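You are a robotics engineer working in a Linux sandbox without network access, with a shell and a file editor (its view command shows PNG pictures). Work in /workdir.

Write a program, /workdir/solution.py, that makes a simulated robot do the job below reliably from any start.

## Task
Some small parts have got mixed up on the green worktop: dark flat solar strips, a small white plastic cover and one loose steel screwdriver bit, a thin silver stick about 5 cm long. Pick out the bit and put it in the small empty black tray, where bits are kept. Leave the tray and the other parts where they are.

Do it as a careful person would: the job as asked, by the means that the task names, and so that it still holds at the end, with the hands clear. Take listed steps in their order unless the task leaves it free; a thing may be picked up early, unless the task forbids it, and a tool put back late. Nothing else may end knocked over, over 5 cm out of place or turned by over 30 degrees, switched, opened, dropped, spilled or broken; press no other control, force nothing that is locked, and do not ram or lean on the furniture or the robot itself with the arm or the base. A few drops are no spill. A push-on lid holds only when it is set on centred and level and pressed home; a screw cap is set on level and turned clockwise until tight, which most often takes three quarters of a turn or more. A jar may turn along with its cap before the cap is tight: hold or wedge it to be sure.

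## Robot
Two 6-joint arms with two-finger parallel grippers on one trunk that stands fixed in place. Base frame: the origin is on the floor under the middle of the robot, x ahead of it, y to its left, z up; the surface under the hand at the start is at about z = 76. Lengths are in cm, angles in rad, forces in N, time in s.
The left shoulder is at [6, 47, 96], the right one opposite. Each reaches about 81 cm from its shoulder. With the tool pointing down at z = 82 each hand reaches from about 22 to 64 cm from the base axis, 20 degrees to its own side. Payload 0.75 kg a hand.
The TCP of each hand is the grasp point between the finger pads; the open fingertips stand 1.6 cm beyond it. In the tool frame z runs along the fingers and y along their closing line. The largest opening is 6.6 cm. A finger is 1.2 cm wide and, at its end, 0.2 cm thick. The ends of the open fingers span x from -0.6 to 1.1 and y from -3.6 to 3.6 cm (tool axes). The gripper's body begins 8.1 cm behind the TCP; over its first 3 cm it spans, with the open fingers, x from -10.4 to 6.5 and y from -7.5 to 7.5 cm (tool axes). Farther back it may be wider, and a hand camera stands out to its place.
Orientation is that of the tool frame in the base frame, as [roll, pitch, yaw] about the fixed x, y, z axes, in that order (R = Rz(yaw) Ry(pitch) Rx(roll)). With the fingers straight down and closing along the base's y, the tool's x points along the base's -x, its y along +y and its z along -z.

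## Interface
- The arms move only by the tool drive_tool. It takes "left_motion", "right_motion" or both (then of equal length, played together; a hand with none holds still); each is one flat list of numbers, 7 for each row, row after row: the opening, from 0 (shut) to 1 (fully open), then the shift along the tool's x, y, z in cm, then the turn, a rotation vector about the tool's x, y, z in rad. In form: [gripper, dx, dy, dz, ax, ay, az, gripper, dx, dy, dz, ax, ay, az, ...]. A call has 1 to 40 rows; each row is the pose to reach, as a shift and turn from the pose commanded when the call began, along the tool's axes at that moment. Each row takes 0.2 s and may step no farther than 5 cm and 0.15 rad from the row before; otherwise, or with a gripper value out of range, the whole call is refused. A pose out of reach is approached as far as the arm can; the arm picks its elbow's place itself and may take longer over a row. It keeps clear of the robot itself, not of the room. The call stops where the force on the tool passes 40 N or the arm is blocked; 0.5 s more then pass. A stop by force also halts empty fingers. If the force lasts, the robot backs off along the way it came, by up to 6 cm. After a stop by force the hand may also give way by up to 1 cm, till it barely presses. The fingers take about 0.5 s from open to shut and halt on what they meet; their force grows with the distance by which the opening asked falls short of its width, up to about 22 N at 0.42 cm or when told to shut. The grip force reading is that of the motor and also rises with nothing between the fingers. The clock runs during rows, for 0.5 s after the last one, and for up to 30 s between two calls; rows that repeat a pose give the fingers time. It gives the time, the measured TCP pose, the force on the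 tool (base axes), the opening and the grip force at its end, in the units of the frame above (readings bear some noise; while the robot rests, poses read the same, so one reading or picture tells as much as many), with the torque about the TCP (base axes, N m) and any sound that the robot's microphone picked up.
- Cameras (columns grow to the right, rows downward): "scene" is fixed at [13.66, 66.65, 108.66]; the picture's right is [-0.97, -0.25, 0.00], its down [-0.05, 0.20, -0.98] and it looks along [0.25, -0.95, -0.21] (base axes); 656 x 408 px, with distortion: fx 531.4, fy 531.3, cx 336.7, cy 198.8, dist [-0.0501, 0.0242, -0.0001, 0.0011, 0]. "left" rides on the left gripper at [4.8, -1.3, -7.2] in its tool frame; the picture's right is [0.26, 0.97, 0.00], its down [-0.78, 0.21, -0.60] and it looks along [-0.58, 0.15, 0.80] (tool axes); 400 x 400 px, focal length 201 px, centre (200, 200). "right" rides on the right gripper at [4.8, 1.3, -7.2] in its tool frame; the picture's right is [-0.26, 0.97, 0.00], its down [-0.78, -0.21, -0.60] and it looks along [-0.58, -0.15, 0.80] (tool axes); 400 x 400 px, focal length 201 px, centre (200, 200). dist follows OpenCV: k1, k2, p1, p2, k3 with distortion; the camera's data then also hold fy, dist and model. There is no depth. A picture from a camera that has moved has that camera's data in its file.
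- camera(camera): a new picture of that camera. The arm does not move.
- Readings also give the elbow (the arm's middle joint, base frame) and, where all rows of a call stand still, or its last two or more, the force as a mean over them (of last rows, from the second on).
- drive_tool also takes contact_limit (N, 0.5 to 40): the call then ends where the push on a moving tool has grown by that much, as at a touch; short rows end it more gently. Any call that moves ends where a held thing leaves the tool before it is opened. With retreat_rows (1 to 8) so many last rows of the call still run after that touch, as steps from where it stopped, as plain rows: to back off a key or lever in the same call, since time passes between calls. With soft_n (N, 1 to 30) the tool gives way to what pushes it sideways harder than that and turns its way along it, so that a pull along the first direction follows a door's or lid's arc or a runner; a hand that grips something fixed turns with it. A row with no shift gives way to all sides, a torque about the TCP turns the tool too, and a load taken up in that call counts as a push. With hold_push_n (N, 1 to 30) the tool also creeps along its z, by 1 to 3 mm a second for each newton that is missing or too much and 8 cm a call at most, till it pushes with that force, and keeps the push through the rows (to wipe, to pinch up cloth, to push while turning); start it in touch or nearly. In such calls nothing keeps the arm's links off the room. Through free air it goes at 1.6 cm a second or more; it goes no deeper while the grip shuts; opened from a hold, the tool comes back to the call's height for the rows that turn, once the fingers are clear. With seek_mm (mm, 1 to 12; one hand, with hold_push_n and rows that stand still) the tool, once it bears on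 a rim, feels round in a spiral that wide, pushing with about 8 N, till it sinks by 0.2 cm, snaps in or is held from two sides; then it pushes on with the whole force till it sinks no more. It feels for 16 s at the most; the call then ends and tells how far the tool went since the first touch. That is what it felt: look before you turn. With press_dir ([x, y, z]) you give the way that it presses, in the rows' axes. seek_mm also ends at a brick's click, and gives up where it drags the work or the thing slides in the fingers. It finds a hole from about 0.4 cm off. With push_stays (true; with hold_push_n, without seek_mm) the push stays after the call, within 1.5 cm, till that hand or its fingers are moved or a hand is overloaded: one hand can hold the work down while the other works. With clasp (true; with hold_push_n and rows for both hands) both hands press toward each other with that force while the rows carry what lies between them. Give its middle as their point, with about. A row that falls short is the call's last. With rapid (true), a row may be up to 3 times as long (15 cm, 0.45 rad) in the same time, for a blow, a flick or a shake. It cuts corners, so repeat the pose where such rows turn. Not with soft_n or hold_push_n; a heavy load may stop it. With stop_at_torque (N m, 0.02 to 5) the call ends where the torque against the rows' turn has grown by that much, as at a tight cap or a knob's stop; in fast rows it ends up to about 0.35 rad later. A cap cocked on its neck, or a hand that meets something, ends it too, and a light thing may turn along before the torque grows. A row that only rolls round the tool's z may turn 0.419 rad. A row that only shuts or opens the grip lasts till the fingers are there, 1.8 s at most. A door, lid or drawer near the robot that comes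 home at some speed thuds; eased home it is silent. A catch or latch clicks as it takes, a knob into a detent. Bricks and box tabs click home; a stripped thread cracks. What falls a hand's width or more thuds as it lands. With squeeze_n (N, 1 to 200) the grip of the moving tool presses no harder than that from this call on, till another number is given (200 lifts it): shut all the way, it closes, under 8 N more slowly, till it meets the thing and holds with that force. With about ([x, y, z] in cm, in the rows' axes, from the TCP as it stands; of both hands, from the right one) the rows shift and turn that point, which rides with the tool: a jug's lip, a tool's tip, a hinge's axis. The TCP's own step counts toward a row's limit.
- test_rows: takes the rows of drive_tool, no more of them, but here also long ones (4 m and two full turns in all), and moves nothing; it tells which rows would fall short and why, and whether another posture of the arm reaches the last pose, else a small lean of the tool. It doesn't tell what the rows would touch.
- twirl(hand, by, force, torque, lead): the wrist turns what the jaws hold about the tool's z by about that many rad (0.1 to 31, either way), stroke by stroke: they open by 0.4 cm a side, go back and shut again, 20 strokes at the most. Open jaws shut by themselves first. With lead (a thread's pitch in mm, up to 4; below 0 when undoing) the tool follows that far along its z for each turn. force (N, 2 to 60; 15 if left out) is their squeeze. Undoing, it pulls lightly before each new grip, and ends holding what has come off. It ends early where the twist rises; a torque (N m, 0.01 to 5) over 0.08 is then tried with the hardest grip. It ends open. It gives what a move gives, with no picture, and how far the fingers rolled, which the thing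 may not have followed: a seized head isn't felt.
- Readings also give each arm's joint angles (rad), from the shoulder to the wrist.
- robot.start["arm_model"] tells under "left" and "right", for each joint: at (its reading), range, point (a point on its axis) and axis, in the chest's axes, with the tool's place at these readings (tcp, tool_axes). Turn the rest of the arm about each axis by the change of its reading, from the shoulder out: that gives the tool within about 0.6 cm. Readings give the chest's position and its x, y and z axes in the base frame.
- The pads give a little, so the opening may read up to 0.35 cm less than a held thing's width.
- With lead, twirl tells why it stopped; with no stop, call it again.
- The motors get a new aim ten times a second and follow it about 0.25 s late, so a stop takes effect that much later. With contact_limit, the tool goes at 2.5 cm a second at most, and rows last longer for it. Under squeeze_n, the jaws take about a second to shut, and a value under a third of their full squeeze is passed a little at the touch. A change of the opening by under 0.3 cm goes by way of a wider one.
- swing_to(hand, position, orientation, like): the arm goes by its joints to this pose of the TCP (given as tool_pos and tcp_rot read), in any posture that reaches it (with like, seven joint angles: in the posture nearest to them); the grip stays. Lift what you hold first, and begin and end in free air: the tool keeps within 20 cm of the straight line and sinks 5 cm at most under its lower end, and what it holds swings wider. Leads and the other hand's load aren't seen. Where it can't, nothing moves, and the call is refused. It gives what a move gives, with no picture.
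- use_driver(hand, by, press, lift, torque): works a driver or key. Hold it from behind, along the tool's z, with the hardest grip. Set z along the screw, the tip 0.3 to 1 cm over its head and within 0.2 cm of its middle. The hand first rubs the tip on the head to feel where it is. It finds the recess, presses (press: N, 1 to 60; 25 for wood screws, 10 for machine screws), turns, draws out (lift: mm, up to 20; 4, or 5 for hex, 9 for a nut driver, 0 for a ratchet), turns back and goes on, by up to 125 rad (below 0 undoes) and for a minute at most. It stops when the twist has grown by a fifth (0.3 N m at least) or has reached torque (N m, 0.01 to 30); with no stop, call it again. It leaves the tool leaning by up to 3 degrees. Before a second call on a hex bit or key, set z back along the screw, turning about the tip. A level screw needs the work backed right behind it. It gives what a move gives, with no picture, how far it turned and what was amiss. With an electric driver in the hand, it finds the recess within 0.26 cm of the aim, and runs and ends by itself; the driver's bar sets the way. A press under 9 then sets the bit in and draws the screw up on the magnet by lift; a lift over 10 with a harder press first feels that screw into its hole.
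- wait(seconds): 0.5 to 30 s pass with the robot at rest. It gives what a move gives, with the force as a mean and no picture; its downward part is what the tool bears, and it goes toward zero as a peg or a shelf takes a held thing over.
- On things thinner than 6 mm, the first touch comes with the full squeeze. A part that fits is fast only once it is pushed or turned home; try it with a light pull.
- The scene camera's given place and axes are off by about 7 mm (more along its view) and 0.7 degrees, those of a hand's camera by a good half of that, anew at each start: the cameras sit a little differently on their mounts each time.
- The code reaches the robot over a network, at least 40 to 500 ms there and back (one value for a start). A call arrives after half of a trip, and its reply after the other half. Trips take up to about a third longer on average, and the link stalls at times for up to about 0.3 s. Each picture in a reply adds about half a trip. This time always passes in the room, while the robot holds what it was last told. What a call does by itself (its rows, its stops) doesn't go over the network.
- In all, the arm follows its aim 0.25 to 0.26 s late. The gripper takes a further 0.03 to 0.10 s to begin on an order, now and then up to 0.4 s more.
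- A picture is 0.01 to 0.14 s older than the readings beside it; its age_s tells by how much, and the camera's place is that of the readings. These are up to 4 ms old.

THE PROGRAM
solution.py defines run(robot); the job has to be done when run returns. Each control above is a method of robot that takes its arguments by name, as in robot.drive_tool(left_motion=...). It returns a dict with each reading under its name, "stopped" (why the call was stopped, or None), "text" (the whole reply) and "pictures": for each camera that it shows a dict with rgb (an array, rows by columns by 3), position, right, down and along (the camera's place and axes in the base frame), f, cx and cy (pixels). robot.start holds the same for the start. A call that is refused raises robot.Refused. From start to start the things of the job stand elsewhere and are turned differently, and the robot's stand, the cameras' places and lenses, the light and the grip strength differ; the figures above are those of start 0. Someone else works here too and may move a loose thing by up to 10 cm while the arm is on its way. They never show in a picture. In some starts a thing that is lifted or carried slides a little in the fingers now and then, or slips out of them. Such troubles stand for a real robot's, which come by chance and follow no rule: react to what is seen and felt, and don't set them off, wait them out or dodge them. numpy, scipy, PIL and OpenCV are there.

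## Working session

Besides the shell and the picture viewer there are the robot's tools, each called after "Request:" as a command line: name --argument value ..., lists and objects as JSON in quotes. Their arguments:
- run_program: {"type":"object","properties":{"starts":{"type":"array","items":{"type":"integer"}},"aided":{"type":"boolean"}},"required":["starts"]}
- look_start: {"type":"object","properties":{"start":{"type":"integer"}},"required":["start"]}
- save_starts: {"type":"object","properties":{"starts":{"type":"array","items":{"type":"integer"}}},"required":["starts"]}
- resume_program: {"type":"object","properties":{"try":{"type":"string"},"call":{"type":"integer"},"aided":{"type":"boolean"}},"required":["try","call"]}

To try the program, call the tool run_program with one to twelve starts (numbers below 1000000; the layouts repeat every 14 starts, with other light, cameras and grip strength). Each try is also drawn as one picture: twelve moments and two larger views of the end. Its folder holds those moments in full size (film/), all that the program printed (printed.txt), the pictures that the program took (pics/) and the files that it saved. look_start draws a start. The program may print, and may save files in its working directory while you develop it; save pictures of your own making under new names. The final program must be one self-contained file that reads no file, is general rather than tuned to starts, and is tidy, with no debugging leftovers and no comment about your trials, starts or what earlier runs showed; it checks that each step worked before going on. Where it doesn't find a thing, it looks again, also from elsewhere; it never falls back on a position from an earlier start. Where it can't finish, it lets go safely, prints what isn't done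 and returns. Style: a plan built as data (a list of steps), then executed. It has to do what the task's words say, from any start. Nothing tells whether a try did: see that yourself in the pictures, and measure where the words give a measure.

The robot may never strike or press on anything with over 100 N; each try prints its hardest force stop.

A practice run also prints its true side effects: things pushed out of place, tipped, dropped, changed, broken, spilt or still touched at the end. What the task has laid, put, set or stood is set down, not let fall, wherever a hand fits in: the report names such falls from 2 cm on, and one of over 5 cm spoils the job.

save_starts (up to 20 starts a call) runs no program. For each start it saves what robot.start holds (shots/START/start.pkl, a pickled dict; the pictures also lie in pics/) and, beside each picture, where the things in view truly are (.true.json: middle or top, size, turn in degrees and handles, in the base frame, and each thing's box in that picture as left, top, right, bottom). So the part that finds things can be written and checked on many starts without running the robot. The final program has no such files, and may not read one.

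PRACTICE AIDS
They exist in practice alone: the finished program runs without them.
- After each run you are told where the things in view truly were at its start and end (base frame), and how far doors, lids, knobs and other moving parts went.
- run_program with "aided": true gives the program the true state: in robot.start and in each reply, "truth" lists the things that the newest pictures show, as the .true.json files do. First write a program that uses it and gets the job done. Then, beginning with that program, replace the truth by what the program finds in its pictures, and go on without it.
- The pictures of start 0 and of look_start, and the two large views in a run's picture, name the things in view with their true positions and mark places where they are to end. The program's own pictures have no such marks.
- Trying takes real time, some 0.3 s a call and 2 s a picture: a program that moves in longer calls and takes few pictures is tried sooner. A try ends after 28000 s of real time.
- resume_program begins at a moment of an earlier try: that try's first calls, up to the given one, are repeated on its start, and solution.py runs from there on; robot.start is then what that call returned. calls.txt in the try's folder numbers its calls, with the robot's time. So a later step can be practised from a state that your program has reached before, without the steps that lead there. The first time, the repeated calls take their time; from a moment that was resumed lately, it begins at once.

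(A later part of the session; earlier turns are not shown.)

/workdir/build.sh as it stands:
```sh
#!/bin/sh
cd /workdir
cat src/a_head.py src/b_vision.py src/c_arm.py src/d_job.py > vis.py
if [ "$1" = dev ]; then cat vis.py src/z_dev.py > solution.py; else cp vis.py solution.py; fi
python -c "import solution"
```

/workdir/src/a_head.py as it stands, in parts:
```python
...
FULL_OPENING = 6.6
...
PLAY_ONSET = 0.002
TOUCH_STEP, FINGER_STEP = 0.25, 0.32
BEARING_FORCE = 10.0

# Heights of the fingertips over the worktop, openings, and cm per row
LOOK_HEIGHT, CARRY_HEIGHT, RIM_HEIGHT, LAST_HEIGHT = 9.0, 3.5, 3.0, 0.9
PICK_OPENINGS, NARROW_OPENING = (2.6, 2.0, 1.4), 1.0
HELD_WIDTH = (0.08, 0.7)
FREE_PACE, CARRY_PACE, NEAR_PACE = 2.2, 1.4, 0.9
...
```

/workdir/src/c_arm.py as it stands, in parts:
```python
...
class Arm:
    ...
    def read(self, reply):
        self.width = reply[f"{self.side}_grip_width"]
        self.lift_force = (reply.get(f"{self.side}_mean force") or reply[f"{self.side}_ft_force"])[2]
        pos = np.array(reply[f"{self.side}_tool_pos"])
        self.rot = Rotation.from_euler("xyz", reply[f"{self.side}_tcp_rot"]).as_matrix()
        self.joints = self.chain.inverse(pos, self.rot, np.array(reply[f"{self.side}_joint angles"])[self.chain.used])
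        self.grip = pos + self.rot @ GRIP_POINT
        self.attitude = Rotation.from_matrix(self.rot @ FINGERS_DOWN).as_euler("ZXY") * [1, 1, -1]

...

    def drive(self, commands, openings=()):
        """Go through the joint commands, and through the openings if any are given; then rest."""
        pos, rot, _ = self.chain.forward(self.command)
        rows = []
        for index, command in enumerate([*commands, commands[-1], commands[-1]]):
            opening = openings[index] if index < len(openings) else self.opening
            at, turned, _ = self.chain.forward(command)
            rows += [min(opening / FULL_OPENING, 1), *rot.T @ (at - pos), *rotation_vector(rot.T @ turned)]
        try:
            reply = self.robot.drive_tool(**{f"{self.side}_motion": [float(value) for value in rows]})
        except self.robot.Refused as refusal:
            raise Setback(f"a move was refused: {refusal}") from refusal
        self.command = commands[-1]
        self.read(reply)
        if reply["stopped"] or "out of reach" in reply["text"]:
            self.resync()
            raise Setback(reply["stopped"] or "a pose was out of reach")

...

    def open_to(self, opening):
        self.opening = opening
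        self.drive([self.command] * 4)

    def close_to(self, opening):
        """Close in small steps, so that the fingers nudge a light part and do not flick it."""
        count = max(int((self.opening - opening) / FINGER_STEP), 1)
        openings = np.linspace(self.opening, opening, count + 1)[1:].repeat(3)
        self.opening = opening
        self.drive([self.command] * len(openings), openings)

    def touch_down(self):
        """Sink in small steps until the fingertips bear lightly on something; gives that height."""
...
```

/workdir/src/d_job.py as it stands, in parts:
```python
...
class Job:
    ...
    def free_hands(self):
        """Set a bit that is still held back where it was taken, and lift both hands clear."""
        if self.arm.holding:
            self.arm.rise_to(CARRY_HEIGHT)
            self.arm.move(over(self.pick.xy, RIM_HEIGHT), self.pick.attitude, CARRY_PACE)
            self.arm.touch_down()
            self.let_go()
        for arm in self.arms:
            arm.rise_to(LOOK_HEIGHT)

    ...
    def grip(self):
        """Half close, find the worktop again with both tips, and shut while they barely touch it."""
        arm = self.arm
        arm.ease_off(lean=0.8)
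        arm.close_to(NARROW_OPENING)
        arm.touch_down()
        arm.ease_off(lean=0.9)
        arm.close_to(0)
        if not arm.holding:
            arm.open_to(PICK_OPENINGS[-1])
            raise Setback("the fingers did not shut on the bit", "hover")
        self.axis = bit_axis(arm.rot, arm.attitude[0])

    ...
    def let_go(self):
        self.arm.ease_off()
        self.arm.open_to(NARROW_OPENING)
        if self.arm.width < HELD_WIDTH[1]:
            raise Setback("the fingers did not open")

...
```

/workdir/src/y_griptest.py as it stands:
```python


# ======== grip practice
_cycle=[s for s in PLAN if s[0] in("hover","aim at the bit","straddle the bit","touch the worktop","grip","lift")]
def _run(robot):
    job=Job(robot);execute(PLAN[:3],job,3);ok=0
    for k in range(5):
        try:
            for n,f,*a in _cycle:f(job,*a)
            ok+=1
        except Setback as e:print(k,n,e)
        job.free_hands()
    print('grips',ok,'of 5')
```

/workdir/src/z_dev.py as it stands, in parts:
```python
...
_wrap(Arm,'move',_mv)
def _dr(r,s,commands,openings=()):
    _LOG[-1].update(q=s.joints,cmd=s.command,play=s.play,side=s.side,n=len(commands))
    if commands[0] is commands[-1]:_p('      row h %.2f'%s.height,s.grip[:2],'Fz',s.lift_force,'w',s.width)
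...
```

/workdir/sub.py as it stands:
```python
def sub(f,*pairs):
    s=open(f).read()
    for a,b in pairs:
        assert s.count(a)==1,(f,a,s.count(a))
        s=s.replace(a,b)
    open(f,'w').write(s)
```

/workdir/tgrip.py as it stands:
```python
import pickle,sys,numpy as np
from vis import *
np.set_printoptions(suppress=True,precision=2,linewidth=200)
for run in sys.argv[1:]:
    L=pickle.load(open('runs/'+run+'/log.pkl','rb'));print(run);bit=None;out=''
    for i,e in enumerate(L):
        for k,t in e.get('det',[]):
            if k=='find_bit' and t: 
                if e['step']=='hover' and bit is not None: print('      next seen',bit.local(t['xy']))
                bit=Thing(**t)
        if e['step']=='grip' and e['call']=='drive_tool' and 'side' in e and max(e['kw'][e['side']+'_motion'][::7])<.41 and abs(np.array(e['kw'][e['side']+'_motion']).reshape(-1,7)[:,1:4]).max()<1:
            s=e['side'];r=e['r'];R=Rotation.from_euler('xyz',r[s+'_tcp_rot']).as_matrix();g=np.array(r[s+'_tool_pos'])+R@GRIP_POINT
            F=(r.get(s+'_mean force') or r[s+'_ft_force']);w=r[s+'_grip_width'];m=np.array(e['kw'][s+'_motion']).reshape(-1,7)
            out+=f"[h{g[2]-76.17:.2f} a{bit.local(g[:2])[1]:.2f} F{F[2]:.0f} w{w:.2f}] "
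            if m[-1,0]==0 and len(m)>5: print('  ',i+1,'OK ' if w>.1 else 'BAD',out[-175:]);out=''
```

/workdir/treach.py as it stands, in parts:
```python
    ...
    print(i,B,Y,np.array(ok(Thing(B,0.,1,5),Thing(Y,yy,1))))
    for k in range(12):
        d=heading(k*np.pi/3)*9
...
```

```bash
cd /workdir && python - <<'E'
from sub import sub
sub('src/c_arm.py',
('''    def drive(self, commands, openings=()):
        """Go through the joint commands, and through the openings if any are given; then rest."""
''','''    def drive(self, commands):
        """Go through the joint commands, then rest."""
'''),
('''        for index, command in enumerate([*commands, commands[-1], commands[-1]]):
            opening = openings[index] if index < len(openings) else self.opening
''','''        for command in [*commands, commands[-1], commands[-1]]:
'''),
("min(opening / FULL_OPENING, 1)","min(self.opening / FULL_OPENING, 1)"),
('''    def open_to(self, opening):
        self.opening = opening
        self.drive([self.command] * 4)

    def close_to(self, opening):
        """Close in small steps, so that the fingers nudge a light part and do not flick it."""
        count = max(int((self.opening - opening) / FINGER_STEP), 1)
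        openings = np.linspace(self.opening, opening, count + 1)[1:].repeat(3)
        self.opening = opening
        self.drive([self.command] * len(openings), openings)
''','''    def set_opening(self, *openings):
        """Bring the fingers to rest at each of the openings in turn."""
        for self.opening in openings:
            self.drive([self.command] * 2)
'''))
sub('src/a_head.py',("TOUCH_STEP, FINGER_STEP = 0.25, 0.32\nBEARING_FORCE = 10.0\n","TOUCH_STEP, BEARING_FORCE = 0.25, 10.0\n"),
("PICK_OPENINGS, NARROW_OPENING = (2.6, 2.0, 1.4), 1.0\n","PICK_OPENINGS, NARROW_OPENING, LAST_OPENINGS = (2.6, 2.0, 1.4), 1.0, (0.64, 0.31, 0)\n"))
sub('src/d_job.py',
("arm.close_to(NARROW_OPENING)","arm.set_opening(*np.arange(NARROW_OPENING, arm.opening - 0.1, 0.55)[::-1])"),
("arm.close_to(0)","arm.set_opening(*LAST_OPENINGS)"),
("arm.open_to(PICK_OPENINGS[-1])","arm.set_opening(PICK_OPENINGS[-1])"),
("self.arm.open_to(NARROW","self.arm.set_opening(NARROW"))
sub('src/z_dev.py',("def _dr(r,s,commands,openings=()):","def _dr(r,s,commands):"))
sub('src/y_griptest.py',("range(5)","range(12)"),("of 5","of 12"),("ok=0","ok=0;home=None"),("        job.free_hands()","        home=job.pick.xy if home is None else home;job.pick.xy=home;job.free_hands()\n        if ok>k-9:job.bit.xy=job.bit.xy*1"))
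sub('tgrip.py',("if m[-1,0]==0 and len(m)>5:","if m[-1,0]==0 and prev>0:"),(";out=''\n    for i",";out='';prev=1\n    for i"),("out[-175:]);out=''","out[-150:]);out=''\n            prev=m[-1,0]"))
E
./build.sh dev; cat src/y_griptest.py >> solution.py
```

```text
(no output)
```

Request:
run_program --starts '[14,1,16,28]'

```text
start 14: the program ran to its end; ended at 629 s after 458 calls; force stops 0; side effects: none; picture: runs/016_start14/film.png
truly, at the start (base frame, cm): spare bit middle [38.5, 2.0, 76.2], turned -90.0 degrees; bit box middle [46.3, 6.8, 77.1], turned 109.0 degrees; plug cover middle [39.0, -11.5, 76.2], turned -70.0 degrees; solar panel middle [37.0, -5.5, 76.1], turned 15.0 degrees; yellow-ringed torch plug slider middle [57.2, -20.3, 78.9], slid to 0.0 (shut 0.0, open 1.6); green-ringed torch middle [63.5, -11.5, 78.3], turned -92.0 degrees; solar panel middle [37.0, 9.5, 76.1], turned -20.0 degrees; yellow-ringed torch middle [63.5, -20.0, 78.3], turned 93.0 degrees; unscrewed torch middle [63.0, -1.0, 78.3], turned -89.0 degrees; yellow-ringed torch switch middle [65.7, -19.9, 80.4], slid to -0.0 (shut 0.0, open 0.5); solar panel middle [39.0, 15.0, 76.1], turned 10.0 degrees; unscrewed torch middle [63.0, 7.5, 78.3], turned -94.0 degrees; lens ring middle [71.5, -11.7, 79.1], turned -92.0 degrees; lens ring middle [71.5, -19.6, 79.1], turned 93.0 degrees; wiping cloth middle [60.8, -36.5, 76.1], its own corners [[53.7, -29.9, 76.1], [54.6, -42.5, 76.3], [67.0, -42.8, 76.4], [66.3, -30.2, 76.2]], 100% lying open; unscrewed torch middle [63.0, 16.0, 78.3], turned -86.0 degrees
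truly, at the end (base frame, cm): spare bit middle [38.6, 2.0, 76.2], turned 83.0 degrees; bit box middle [46.3, 6.8, 77.1], turned 109.0 degrees; solar panel middle [37.0, 9.5, 76.1], turned -20.0 degrees; solar panel middle [37.0, -5.5, 76.1], turned 15.0 degrees; solar panel middle [39.0, 15.0, 76.1], turned 10.0 degrees; plug cover middle [39.0, -11.5, 76.2], turned -70.0 degrees; unscrewed torch middle [63.0, -1.0, 78.3], turned -89.0 degrees; unscrewed torch middle [63.0, 7.5, 78.3], turned -94.0 degrees; unscrewed torch middle [63.0, 16.0, 78.3], turned -86.0 degrees; green-ringed torch middle [63.5, -11.5, 78.3], turned -92.0 degrees; yellow-ringed torch plug slider middle [57.2, -20.3, 78.9], slid to 0.0 (shut 0.0, open 1.6); yellow-ringed torch middle [63.5, -20.0, 78.3], turned 93.0 degrees; yellow-ringed torch switch middle [65.7, -19.9, 80.4], slid to -0.0 (shut 0.0, open 0.5); lens ring middle [71.5, -11.7, 79.1], turned -92.0 degrees; wiping cloth middle [60.8, -36.5, 76.1], its own corners [[53.7, -29.9, 76.1], [54.6, -42.5, 76.3], [67.0, -42.8, 76.4], [66.3, -30.2, 76.2]], 100% lying open; lens ring middle [71.5, -19.6, 79.1], turned 93.0 degrees
truly, parts that move: yellow-ringed torch plug slider slides from 0 (shut) to 16 (open) mm: 0 at the start, 0 to 0 on the way, 0 at the end; yellow-ringed torch switch slides from 0 (shut) to 5 (open) mm: -0 at the start, -0 to -0 on the way, -0 at the end
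5 grip stopped in row 4 (left hand): the held thing left the tool; the commanded pose is now the measured one
grips 11 of 12

start 1: the program ran to its end; ended at 662 s after 471 calls; force stops 0; side effects: none; picture: runs/016_start1/film.png
truly, at the start (base frame, cm): spare bit middle [33.5, 2.0, 76.2], turned -90.0 degrees; bit box middle [41.7, 0.9, 77.1], turned -8.0 degrees; plug cover middle [34.0, -11.5, 76.2], turned -70.0 degrees; yellow-ringed torch plug slider middle [52.2, -20.3, 78.9], slid to 0.0 (shut 0.0, open 1.6); solar panel middle [34.0, 15.0, 76.1], turned 10.0 degrees; solar panel middle [32.0, 9.5, 76.1], turned -20.0 degrees; solar panel middle [32.0, -5.5, 76.1], turned 15.0 degrees; green-ringed torch middle [58.5, -11.5, 78.3], turned -92.0 degrees; yellow-ringed torch middle [58.5, -20.0, 78.3], turned 93.0 degrees; yellow-ringed torch switch middle [60.7, -19.9, 80.4], slid to -0.0 (shut 0.0, open 0.5); unscrewed torch middle [58.0, -1.0, 78.3], turned -89.0 degrees; unscrewed torch middle [58.0, 16.0, 78.3], turned -86.0 degrees; unscrewed torch middle [58.0, 7.5, 78.3], turned -94.0 degrees; lens ring middle [66.5, -19.6, 79.1], turned 93.0 degrees; lens ring middle [66.5, -11.7, 79.1], turned -92.0 degrees; wiping cloth middle [55.8, -36.5, 76.1], its own corners [[48.8, -29.9, 76.1], [49.6, -42.5, 76.3], [62.0, -42.8, 76.4], [61.4, -30.2, 76.2]], 100% lying open
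truly, at the end (base frame, cm): spare bit middle [33.5, 2.4, 76.2], turned -96.0 degrees; bit box middle [41.0, 6.5, 77.1], turned -10.0 degrees; solar panel middle [32.0, 9.5, 76.1], turned -20.0 degrees; solar panel middle [32.0, -5.5, 76.1], turned 15.0 degrees; solar panel middle [34.0, 15.0, 76.1], turned 10.0 degrees; plug cover middle [34.0, -11.5, 76.2], turned -70.0 degrees; unscrewed torch middle [58.0, -1.0, 78.3], turned -89.0 degrees; unscrewed torch middle [58.0, 7.5, 78.3], turned -94.0 degrees; unscrewed torch middle [58.0, 16.0, 78.3], turned -86.0 degrees; green-ringed torch middle [58.5, -11.5, 78.3], turned -92.0 degrees; yellow-ringed torch plug slider middle [52.2, -20.3, 78.9], slid to 0.0 (shut 0.0, open 1.6); yellow-ringed torch middle [58.5, -20.0, 78.3], turned 93.0 degrees; wiping cloth middle [55.8, -36.5, 76.1], its own corners [[48.8, -29.9, 76.1], [49.6, -42.5, 76.3], [62.0, -42.8, 76.4], [61.4, -30.2, 76.2]], 100% lying open; yellow-ringed torch switch middle [60.7, -19.9, 80.4], slid to -0.0 (shut 0.0, open 0.5); lens ring middle [66.5, -19.6, 79.1], turned 93.0 degrees; lens ring middle [73.5, 8.0, 76.7], turned -90.0 degrees
truly, parts that move: yellow-ringed torch plug slider slides from 0 (shut) to 16 (open) mm: 0 at the start, 0 to 0 on the way, 0 at the end; yellow-ringed torch switch slides from 0 (shut) to 5 (open) mm: -0 at the start, -0 to -0 on the way, -0 at the end
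1 grip stopped in row 4 (left hand): the held thing left the tool; the commanded pose is now the measured one
grips 11 of 12

start 16: the program ran to its end; ended at 797 s after 471 calls; force stops 0; side effects: none; picture: runs/016_start16/film.png
truly, at the start (base frame, cm): spare bit middle [38.5, -3.0, 76.2], turned -90.0 degrees; bit box middle [46.5, -7.7, 77.1], turned 105.0 degrees; solar panel middle [37.0, 4.5, 76.1], turned -20.0 degrees; solar panel middle [39.0, 10.0, 76.1], turned 10.0 degrees; solar panel middle [37.0, -10.5, 76.1], turned 15.0 degrees; plug cover middle [39.0, -16.5, 76.2], turned -70.0 degrees; unscrewed torch middle [63.0, 11.0, 78.3], turned -86.0 degrees; unscrewed torch middle [63.0, 2.5, 78.3], turned -94.0 degrees; unscrewed torch middle [63.0, -6.0, 78.3], turned -89.0 degrees; green-ringed torch middle [63.5, -16.5, 78.3], turned -92.0 degrees
truly, at the end (base frame, cm): spare bit middle [38.7, -2.8, 76.2], turned -98.0 degrees; bit box middle [48.3, -16.7, 77.1], turned 106.0 degrees; solar panel middle [37.0, 4.5, 76.1], turned -20.0 degrees; solar panel middle [37.0, -10.5, 76.1], turned 15.0 degrees; solar panel middle [39.0, 10.0, 76.1], turned 10.0 degrees; plug cover middle [39.0, -16.5, 76.2], turned -70.0 degrees; unscrewed torch middle [63.0, -6.0, 78.3], turned -89.0 degrees; unscrewed torch middle [63.0, 2.5, 78.3], turned -94.0 degrees; unscrewed torch middle [63.0, 11.0, 78.3], turned -86.0 degrees; green-ringed torch middle [63.5, -16.5, 78.3], turned -92.0 degrees; yellow-ringed torch middle [63.5, -25.0, 78.3], turned 93.0 degrees; lens ring middle [71.5, -16.7, 79.1], turned -92.0 degrees; reflector middle [76.2, -8.7, 77.3], turned 68.0 degrees; reflector middle [77.8, -3.5, 77.3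], turned 68.0 degrees; lens ring middle [71.5, -24.6, 79.1], turned 93.0 degrees; lens ring middle [78.5, 3.0, 76.7], turned -90.0 degrees
truly, parts that move: yellow-ringed torch switch slides from 0 (shut) to 5 (open) mm: -0 at the start, -0 to -0 on the way, -0 at the end; yellow-ringed torch plug slider slides from 0 (shut) to 16 (open) mm: 0 at the start, 0 to 0 on the way, 0 at the end
grips 12 of 12

start 28: the program ran to its end; ended at 635 s after 478 calls; force stops 0; side effects: none; picture: runs/016_start28/film.png
truly, at the start (base frame, cm): spare bit middle [38.5, 2.0, 76.2], turned -90.0 degrees; bit box middle [46.3, 6.8, 77.1], turned 109.0 degrees; solar panel middle [39.0, 15.0, 76.1], turned 10.0 degrees; solar panel middle [37.0, -5.5, 76.1], turned 15.0 degrees; plug cover middle [39.0, -11.5, 76.2], turned -70.0 degrees; solar panel middle [37.0, 9.5, 76.1], turned -20.0 degrees; unscrewed torch middle [63.0, 16.0, 78.3], turned -86.0 degrees; unscrewed torch middle [63.0, 7.5, 78.3], turned -94.0 degrees
truly, at the end (base frame, cm): spare bit middle [38.3, 2.0, 76.2], turned -92.0 degrees; bit box middle [46.3, 6.8, 77.1], turned 109.0 degrees; solar panel middle [37.0, 9.5, 76.1], turned -20.0 degrees; solar panel middle [37.0, -5.5, 76.1], turned 15.0 degrees; solar panel middle [39.0, 15.0, 76.1], turned 10.0 degrees; plug cover middle [39.0, -11.5, 76.2], turned -70.0 degrees; unscrewed torch middle [63.0, -1.0, 78.3], turned -89.0 degrees; unscrewed torch middle [63.0, 7.5, 78.3], turned -94.0 degrees; unscrewed torch middle [63.0, 16.0, 78.3], turned -86.0 degrees; green-ringed torch middle [63.5, -11.5, 78.3], turned -92.0 degrees; yellow-ringed torch plug slider middle [57.2, -20.3, 78.9], slid to 0.0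 (shut 0.0, open 1.6); yellow-ringed torch middle [63.5, -20.0, 78.3], turned 93.0 degrees; wiping cloth middle [60.8, -36.5, 76.1], its own corners [[53.7, -29.9, 76.1], [54.6, -42.5, 76.3], [67.0, -42.8, 76.4], [66.3, -30.2, 76.2]], 100% lying open; reflector middle [77.8, 1.5, 77.3], turned 67.0 degrees; lens ring middle [71.5, -19.6, 79.1], turned 93.0 degrees; lens ring middle [78.5, 8.0, 76.7], turned -90.0 degrees
truly, parts that move: yellow-ringed torch switch slides from 0 (shut) to 5 (open) mm: -0 at the start, -0 to -0 on the way, -0 at the end; yellow-ringed torch plug slider slides from 0 (shut) to 16 (open) mm: 0 at the start, 0 to 0 on the way, 0 at the end
grips 12 of 12
```

```bash
cd /workdir && python tgrip.py 016_start14 016_start1 | grep -A1 BAD | cut -c1-200; for r in 016_start14 016_start1; do grep -B9 -A8 'SETBACK' runs/$r/dev.txt | grep -v measure_tray | cut -c1-110; done; python - <<'E'
import pickle,numpy as np
for run in('016_start14','016_start1','016_start16','016_start28'):
    L=pickle.load(open('/workdir/runs/'+run+'/log.pkl','rb'));o=[]
    for e in L:
        if e['step']=='grip' and e['call']=='drive_tool':
            s=[k[:-7] for k in e['kw']][0];m=e['kw'][s+'_motion']
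            if abs(m[0]*6.6-.31)<.01:o.append((e['r'][s+'_grip_width'],e['r'][s+'_grip_force']))
            if m[0]==0 and o and len(o[-1])==2:o[-1]+=(e['r'][s+'_grip_width'],)
    print(run,o)
E
```

```text
      row h -0.04 [38.09  2.6 ] Fz 8.54 w 2.63
grip
      row h -0.04 [38.08  2.61] Fz 5.69 w 2.63
      row h -0.04 [38.06  2.6 ] Fz 5.02 w 2.13
      row h -0.05 [38.06  2.59] Fz 5.17 w 1.54
      row h -0.05 [38.08  2.55] Fz 4.96 w 0.9
      row h -0.05 [38.08  2.53] Fz 9.2 w 0.95
      row h -0.05 [38.08  2.54] Fz 6.26 w 0.92
      row h -0.06 [38.08  2.45] Fz 7.13 w 0.73
  SETBACK stopped in row 4 (left hand): the held thing left the tool; the commanded pose is now the measured o
   move left # 218 t 306.6 [38.05  2.4  85.17] err [-0.12  0.09 -0.45] att [0.02 0.01 0.15] e None lag [-0. 50
hover
      row h 8.97 [37.87  2.61] Fz -3.16 w 6.61
   move left # 219 t 307.9 [37.79  2.6  85.17] err [ 0.08  0.02 -0.03] att [0.01 0.   0.15] e [-0.  0.  0.] la
      find_bit (array([37.86,  2.79]), -4, 's 0.97 L 5.0 z 0.0')
      row h -0.13 [33.83  2.78] Fz 8.56 w 2.56
grip
      row h -0.13 [33.84  2.76] Fz 5.99 w 2.59
      row h -0.14 [33.86  2.76] Fz 5.61 w 2.11
      row h -0.09 [33.92  2.8 ] Fz 3.5 w 1.5
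      row h -0.11 [33.94  2.77] Fz 5.53 w 1.02
      row h -0.11 [33.95  2.75] Fz 9.05 w 1.06
      row h -0.10 [33.94  2.78] Fz 4.76 w 0.99
      row h -0.13 [34.01  2.65] Fz 4.12 w 0.58
  SETBACK stopped in row 4 (left hand): the held thing left the tool; the commanded pose is now the measured o
   move left # 67 t 102.0 [33.97  2.65 85.17] err [-0.12  0.14 -0.4 ] att [ 0.02 -0.01  0.2 ] e None lag [ 1. 
hover
      row h 9.01 [32.4   2.95] Fz -3.66 w 6.59
   move left # 68 t 103.3 [32.4   2.89 85.17] err [0.   0.05 0.01] att [ 0.  -0.   0.2] e [-0.01 -0.   -0.  ] 
      find_bit (array([33.35,  2.21]), 2, 's 0.92 L 5.0 z 0.0')
016_start14 [(0.34, 2.1, 0.22), (0.39, 0.4, 0.22), (0.34, 1.9, 0.22), (0.34, 0.1, 0.22), (0.34, 2.2, 0.22), (0.31, 3.3), (0.31, 3.6), (0.31, 2.8, 0.22), (0.34, 2.2, 0.22), (0.42, 0.9, 0.22), (0.34, 2.1, 0.22), (0.34, 2.1, 0.22), (0.34, 1.0, 0.22)]
016_start1 [(0.35, 0.6, 0.22), (0.32, 3.4), (0.32, 2.9), (0.32, 2.5, 0.22), (0.32, 2.6, 0.22), (0.32, 1.6, 0.22), (0.38, 3.4, 0.22), (0.35, 4.2, 0.35), (0.35, 1.3, 0.22), (0.32, 2.4, 0.22), (0.32, 3.7, 0.32), (0.35, 2.8, 0.22), (0.35, 0.0, 0.22)]
016_start16 [(0.34, 2.2, 0.34), (0.36, 2.7, 0.36), (0.36, 2.4, 0.27), (0.36, 2.3, 0.27), (0.34, 3.5, 0.34), (0.34, 0.5, 0.25), (0.38, 1.8, 0.25), (0.34, 0.1, 0.25), (0.32, 1.4, 0.25), (0.36, 1.7, 0.27), (0.34, 1.3, 0.25), (0.36, 2.0, 0.27)]
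016_start28 [(0.35, 2.1, 0.35), (0.35, 2.6, 0.35), (0.38, 1.6, 0.26), (0.38, 0.6, 0.26), (0.35, 0.5, 0.26), (0.35, 0.7, 0.26), (0.35, 2.1, 0.26), (0.35, 1.0, 0.26), (0.35, 1.3, 0.26), (0.32, 2.0, 0.26), (0.35, 1.1, 0.26), (0.35, 0.0, 0.26)]
```

```bash
cd /workdir && python - <<'E'
import pickle,numpy as np
for run in('016_start1','016_start16','016_start28'):
    L=pickle.load(open('/workdir/runs/'+run+'/log.pkl','rb'));o=[];n=0
    for i,e in enumerate(L):
        if e['step']=='grip' and e['call']=='drive_tool':
            s=[k[:-7] for k in e['kw']][0];m=e['kw'][s+'_motion']
            if abs(m[0]*6.6-.31)<.01 and (L[i+1]['r'].get(s+'_grip_width',0)>.3 or n<1 or e['r']['stopped']):
                n+=1;print(run,i+1,[(x['r']['time_s'],x['r'][s+'_grip_width'],x['r'][s+'_grip_force']) for x in L[i-1:i+4] if 'time_s' in x['r'] and s+'_grip_width' in x['r']])
                if e['r']['stopped']:print(e['r']['text'][:330])
E
```

```text
016_start1 25 [(42.2, 0.7, 0.5), (43.6, 0.35, 0.6), (45.1, 0.22, 32.8), (47.2, 0.22, 33.1)]
016_start1 66 [(97.2, 0.58, 0.1), (98.8, 0.32, 3.4), (102.0, 0.32, 2.9), (103.3, 6.59, 0.0)]
time_s: 98.8
left_tool_pos: [34.31, 2.69, 77.59]
left_tcp_rot: [-3.121, 0.206, -3.117]
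left_ft_force: [3.2, -8.0, 2.4]
left_mean force: [-0.66, 1.15, 4.87]
left_torque: [0.35, 0.1, -0.01]
left_grip_width: 0.32
left_grip_force: 3.4
left_joint angles: [1.068, 0.764, 0.0, 1.384, -0.222, 0.89, 1.22]
left_elbow: [18.11, 25.0, 113.51]
016_start1 67 [(98.8, 0.32, 3.4), (102.0, 0.32, 2.9), (103.3, 6.59, 0.0), (106.6, 2.59, 0.1)]
016_start1 247 [(343.1, 0.61, 0.1), (345.3, 0.35, 4.2), (351.6, 0.35, 3.5), (353.6, 0.22, 33.6)]
016_start1 369 [(514.6, 0.64, 0.4), (517.1, 0.32, 3.7), (523.4, 0.32, 3.2), (525.4, 0.22, 32.9)]
016_start16 23 [(46.0, 0.63, 0.1), (48.2, 0.34, 2.2), (54.7, 0.34, 2.8), (56.8, 0.36, 3.1)]
016_start16 63 [(115.2, 0.7, 2.1), (116.9, 0.36, 2.7), (123.5, 0.36, 2.7), (125.5, 0.36, 3.2)]
016_start16 179 [(310.1, 0.57, 0.2), (312.4, 0.34, 3.5), (319.1, 0.34, 2.9), (321.2, 0.32, 2.5)]
016_start28 25 [(40.1, 0.7, 0.1), (41.5, 0.35, 2.1), (47.7, 0.35, 2.1), (49.5, 0.35, 2.5)]
016_start28 65 [(97.4, 0.67, 0.2), (98.8, 0.35, 2.6), (105.0, 0.35, 2.8), (106.8, 0.35, 2.8)]
```

```bash
cd /workdir && python - <<'E'
from sub import sub
sub('src/a_head.py',("(0.64, 0.31, 0)","(0.74, 0.42, 0)"),("HELD_WIDTH = (0.08, 0.7)","HELD_WIDTH, FIRM_SQUEEZE = (0.08, 0.7), 10.0"))
sub('src/c_arm.py',('''        self.width = reply[f"{self.side}_grip_width"]
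''','''        self.width, self.squeeze = reply[f"{self.side}_grip_width"], reply[f"{self.side}_grip_force"]
'''))
sub('src/d_job.py',('''        if not arm.holding:
            arm.set_opening(PICK''','''        if not arm.holding or arm.squeeze < FIRM_SQUEEZE:
            arm.set_opening(PICK'''),
('''            self.arm.touch_down()
            self.let_go()
        for arm''','''            self.arm.touch_down()
        if self.arm.opening < NARROW_OPENING:
            self.let_go()
        for arm'''))
sub('src/y_griptest.py',("\n        if ok>k-9:job.bit.xy=job.bit.xy*1",""))
E
./build.sh dev; cat src/y_griptest.py >> solution.py; for f in runs/01[12]*/dev.txt; do echo $(dirname $f | cut -c6-) $(grep offset $f | awk '{printf "%.2f ", $2}'); done
```

```text
011_start10 -0.24 -0.24 -0.20 -0.24
011_start11 -0.20 -0.16 -0.16 -0.16
011_start13 -0.12 -0.12 -0.12 -0.12
011_start5 -0.32 -0.28 -0.28 -0.32
011_start8 -0.44 -0.44 -0.44 -0.44
011_start9 -0.20 -0.20 -0.16 -0.20
012_start14 0.32 0.32 0.32 0.32
012_start15 0.32 0.32 0.32 0.32
012_start16 -0.32 -0.28 -0.24 -0.32 -0.28
012_start17 -0.12 -0.12 -0.12 -0.12
012_start18 0.12 0.12 0.16 0.12
012_start19 -0.24 -0.20 -0.20 -0.20
012_start20 -0.32 -0.36 -0.36 -0.36
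012_start21 -0.24 -0.20 -0.24 -0.24
012_start22 -0.20 -0.20 -0.20 -0.20
012_start23 0.28 0.28 0.32 0.28
012_start24 -0.04 -0.04 -0.04 -0.04
012_start26 -0.68 -0.60 -0.64 -0.64
```

Request:
run_program --starts '[14,16,28,29]'

```text
start 14: the program ran to its end; ended at 554 s after 404 calls; force stops 0; side effects: none; picture: runs/017_start14/film.png
truly, at the start (base frame, cm): spare bit middle [38.5, 2.0, 76.2], turned -90.0 degrees; bit box middle [46.3, 6.8, 77.1], turned 109.0 degrees; plug cover middle [39.0, -11.5, 76.2], turned -70.0 degrees; solar panel middle [37.0, -5.5, 76.1], turned 15.0 degrees; yellow-ringed torch plug slider middle [57.2, -20.3, 78.9], slid to 0.0 (shut 0.0, open 1.6); green-ringed torch middle [63.5, -11.5, 78.3], turned -92.0 degrees; solar panel middle [37.0, 9.5, 76.1], turned -20.0 degrees; yellow-ringed torch middle [63.5, -20.0, 78.3], turned 93.0 degrees; unscrewed torch middle [63.0, -1.0, 78.3], turned -89.0 degrees; yellow-ringed torch switch middle [65.7, -19.9, 80.4], slid to -0.0 (shut 0.0, open 0.5); solar panel middle [39.0, 15.0, 76.1], turned 10.0 degrees; unscrewed torch middle [63.0, 7.5, 78.3], turned -94.0 degrees; lens ring middle [71.5, -11.7, 79.1], turned -92.0 degrees; lens ring middle [71.5, -19.6, 79.1], turned 93.0 degrees; wiping cloth middle [60.8, -36.5, 76.1], its own corners [[53.7, -29.9, 76.1], [54.6, -42.5, 76.3], [67.0, -42.8, 76.4], [66.3, -30.2, 76.2]], 100% lying open; unscrewed torch middle [63.0, 16.0, 78.3], turned -86.0 degrees
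truly, at the end (base frame, cm): spare bit middle [38.5, 1.9, 76.2], turned -92.0 degrees; bit box middle [46.3, 6.8, 77.1], turned 109.0 degrees; solar panel middle [37.0, 9.5, 76.1], turned -20.0 degrees; solar panel middle [37.0, -5.5, 76.1], turned 15.0 degrees; solar panel middle [39.0, 15.0, 76.1], turned 10.0 degrees; plug cover middle [39.0, -11.5, 76.2], turned -70.0 degrees; unscrewed torch middle [63.0, -1.0, 78.3], turned -89.0 degrees; unscrewed torch middle [63.0, 7.5, 78.3], turned -94.0 degrees; unscrewed torch middle [63.0, 16.0, 78.3], turned -86.0 degrees; green-ringed torch middle [63.5, -11.5, 78.3], turned -92.0 degrees; yellow-ringed torch plug slider middle [57.2, -20.3, 78.9], slid to 0.0 (shut 0.0, open 1.6); yellow-ringed torch middle [63.5, -20.0, 78.3], turned 93.0 degrees; yellow-ringed torch switch middle [65.7, -19.9, 80.4], slid to -0.0 (shut 0.0, open 0.5); lens ring middle [71.5, -11.7, 79.1], turned -92.0 degrees; wiping cloth middle [60.8, -36.5, 76.1], its own corners [[53.7, -29.9, 76.1], [54.6, -42.5, 76.3], [67.0, -42.8, 76.4], [66.3, -30.2, 76.2]], 100% lying open; lens ring middle [71.5, -19.6, 79.1], turned 93.0 degrees
truly, parts that move: yellow-ringed torch plug slider slides from 0 (shut) to 16 (open) mm: 0 at the start, 0 to 0 on the way, 0 at the end; yellow-ringed torch switch slides from 0 (shut) to 5 (open) mm: -0 at the start, -0 to -0 on the way, -0 at the end
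3 grip the fingers did not shut on the bit
4 grip the fingers did not shut on the bit
5 hover the bit has been moved
grips 9 of 12

start 16: the program ran to its end; ended at 783 s after 476 calls; force stops 0; side effects: none; picture: runs/017_start16/film.png
truly, at the start (base frame, cm): spare bit middle [38.5, -3.0, 76.2], turned -90.0 degrees; bit box middle [46.5, -7.7, 77.1], turned 105.0 degrees; solar panel middle [37.0, 4.5, 76.1], turned -20.0 degrees; solar panel middle [39.0, 10.0, 76.1], turned 10.0 degrees; solar panel middle [37.0, -10.5, 76.1], turned 15.0 degrees; plug cover middle [39.0, -16.5, 76.2], turned -70.0 degrees; unscrewed torch middle [63.0, 11.0, 78.3], turned -86.0 degrees; unscrewed torch middle [63.0, 2.5, 78.3], turned -94.0 degrees; unscrewed torch middle [63.0, -6.0, 78.3], turned -89.0 degrees; green-ringed torch middle [63.5, -16.5, 78.3], turned -92.0 degrees
truly, at the end (base frame, cm): spare bit middle [38.8, -3.2, 76.2], turned -97.0 degrees; bit box middle [46.5, -7.7, 77.1], turned 105.0 degrees; solar panel middle [37.0, -10.5, 76.1], turned 15.0 degrees; solar panel middle [37.0, 4.5, 76.1], turned -20.0 degrees; plug cover middle [39.0, -16.5, 76.2], turned -70.0 degrees; solar panel middle [39.0, 10.0, 76.1], turned 10.0 degrees; unscrewed torch middle [63.0, -6.0, 78.3], turned -89.0 degrees; unscrewed torch middle [63.0, 2.5, 78.3], turned -94.0 degrees; green-ringed torch middle [63.5, -16.5, 78.3], turned -92.0 degrees; unscrewed torch middle [63.0, 11.0, 78.3], turned -86.0 degrees; yellow-ringed torch middle [63.5, -25.0, 78.3], turned 93.0 degrees; lens ring middle [71.5, -16.7, 79.1], turned -92.0 degrees; reflector middle [76.2, -8.7, 77.3], turned 68.0 degrees; lens ring middle [71.5, -24.6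, 79.1], turned 93.0 degrees; reflector middle [77.8, -3.5, 77.3], turned 68.0 degrees; lens ring middle [78.5, 3.0, 76.7], turned -90.0 degrees
truly, parts that move: yellow-ringed torch switch slides from 0 (shut) to 5 (open) mm: -0 at the start, -0 to -0 on the way, -0 at the end; yellow-ringed torch plug slider slides from 0 (shut) to 16 (open) mm: 0 at the start, 0 to 0 on the way, 0 at the end
grips 12 of 12

start 28: the program ran to its end; ended at 621 s after 480 calls; force stops 0; side effects: none; picture: runs/017_start28/film.png
truly, at the start (base frame, cm): spare bit middle [38.5, 2.0, 76.2], turned -90.0 degrees; bit box middle [46.3, 6.8, 77.1], turned 109.0 degrees; solar panel middle [39.0, 15.0, 76.1], turned 10.0 degrees; solar panel middle [37.0, -5.5, 76.1], turned 15.0 degrees; plug cover middle [39.0, -11.5, 76.2], turned -70.0 degrees; solar panel middle [37.0, 9.5, 76.1], turned -20.0 degrees; unscrewed torch middle [63.0, 16.0, 78.3], turned -86.0 degrees; unscrewed torch middle [63.0, 7.5, 78.3], turned -94.0 degrees
truly, at the end (base frame, cm): spare bit middle [38.7, 2.3, 76.2], turned 88.0 degrees; bit box middle [46.3, 6.8, 77.1], turned 109.0 degrees; solar panel middle [37.0, 9.5, 76.1], turned -20.0 degrees; solar panel middle [37.0, -5.5, 76.1], turned 15.0 degrees; solar panel middle [39.0, 15.0, 76.1], turned 10.0 degrees; plug cover middle [39.0, -11.5, 76.2], turned -70.0 degrees; unscrewed torch middle [63.0, -1.0, 78.3], turned -89.0 degrees; unscrewed torch middle [63.0, 7.5, 78.3], turned -94.0 degrees; unscrewed torch middle [63.0, 16.0, 78.3], turned -86.0 degrees; green-ringed torch middle [63.5, -11.5, 78.3], turned -92.0 degrees; yellow-ringed torch plug slider middle [57.2, -20.3, 78.9], slid to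 0.0 (shut 0.0, open 1.6); yellow-ringed torch middle [63.5, -20.0, 78.3], turned 93.0 degrees; wiping cloth middle [60.8, -36.5, 76.1], its own corners [[53.7, -29.9, 76.1], [54.6, -42.5, 76.3], [67.0, -42.8, 76.4], [66.3, -30.2, 76.2]], 100% lying open; lens ring middle [71.5, -19.6, 79.1], turned 93.0 degrees; lens ring middle [78.5, 8.0, 76.7], turned -90.0 degrees; lens ring middle [78.5, 15.5, 76.7], turned -90.0 degrees
truly, parts that move: yellow-ringed torch switch slides from 0 (shut) to 5 (open) mm: -0 at the start, -0 to -0 on the way, -0 at the end; yellow-ringed torch plug slider slides from 0 (shut) to 16 (open) mm: 0 at the start, 0 to 0 on the way, 0 at the end
grips 12 of 12

start 29: the program ran to its end; ended at 758 s after 493 calls; force stops 0; side effects: none; picture: runs/017_start29/film.png
truly, at the start (base frame, cm): spare bit middle [33.5, 2.0, 76.2], turned -90.0 degrees; bit box middle [41.7, 0.9, 77.1], turned -8.0 degrees; plug cover middle [34.0, -11.5, 76.2], turned -70.0 degrees; yellow-ringed torch plug slider middle [52.2, -20.3, 78.9], slid to 0.0 (shut 0.0, open 1.6); solar panel middle [32.0, -5.5, 76.1], turned 15.0 degrees; green-ringed torch middle [58.5, -11.5, 78.3], turned -92.0 degrees; yellow-ringed torch middle [58.5, -20.0, 78.3], turned 93.0 degrees; solar panel middle [34.0, 15.0, 76.1], turned 10.0 degrees; yellow-ringed torch switch middle [60.7, -19.9, 80.4], slid to -0.0 (shut 0.0, open 0.5); unscrewed torch middle [58.0, -1.0, 78.3], turned -89.0 degrees; solar panel middle [32.0, 9.5, 76.1], turned -20.0 degrees; lens ring middle [66.5, -11.7, 79.1], turned -92.0 degrees; unscrewed torch middle [58.0, 16.0, 78.3], turned -86.0 degrees; lens ring middle [66.5, -19.6, 79.1], turned 93.0 degrees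; unscrewed torch middle [58.0, 7.5, 78.3], turned -94.0 degrees; wiping cloth middle [55.8, -36.5, 76.1], its own corners [[48.7, -29.9, 76.1], [49.6, -42.5, 76.3], [62.0, -42.8, 76.4], [61.3, -30.2, 76.2]], 100% lying open
truly, at the end (base frame, cm): spare bit middle [33.4, 1.8, 76.2], turned 88.0 degrees; bit box middle [41.7, 0.9, 77.1], turned -8.0 degrees; solar panel middle [32.0, -5.5, 76.1], turned 15.0 degrees; solar panel middle [32.0, 9.5, 76.1], turned -20.0 degrees; solar panel middle [34.0, 15.0, 76.1], turned 10.0 degrees; plug cover middle [34.0, -11.5, 76.2], turned -70.0 degrees; unscrewed torch middle [58.0, -1.0, 78.3], turned -89.0 degrees; unscrewed torch middle [58.0, 7.5, 78.3], turned -94.0 degrees; unscrewed torch middle [58.0, 16.0, 78.3], turned -86.0 degrees; green-ringed torch middle [58.5, -11.5, 78.3], turned -92.0 degrees; yellow-ringed torch plug slider middle [52.2, -20.3, 78.9], slid to 0.0 (shut 0.0, open 1.6); yellow-ringed torch middle [58.5, -20.0, 78.3], turned 93.0 degrees; yellow-ringed torch switch middle [60.7, -19.9, 80.4], slid to -0.0 (shut 0.0, open 0.5); wiping cloth middle [55.8, -36.5, 76.1], its own corners [[48.7, -29.9, 76.1], [49.6, -42.5, 76.3], [62.0, -42.8, 76.4], [61.3, -30.2, 76.2]], 100% lying open; lens ring middle [66.5, -11.7, 79.1], turned -92.0 degrees; reflector middle [71.2, -3.7, 77.3], turned 67.0 degrees
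truly, parts that move: yellow-ringed torch plug slider slides from 0 (shut) to 16 (open) mm: 0 at the start, 0 to 0 on the way, 0 at the end; yellow-ringed torch switch slides from 0 (shut) to 5 (open) mm: -0 at the start, -0 to -0 on the way, -0 at the end
grips 12 of 12
```

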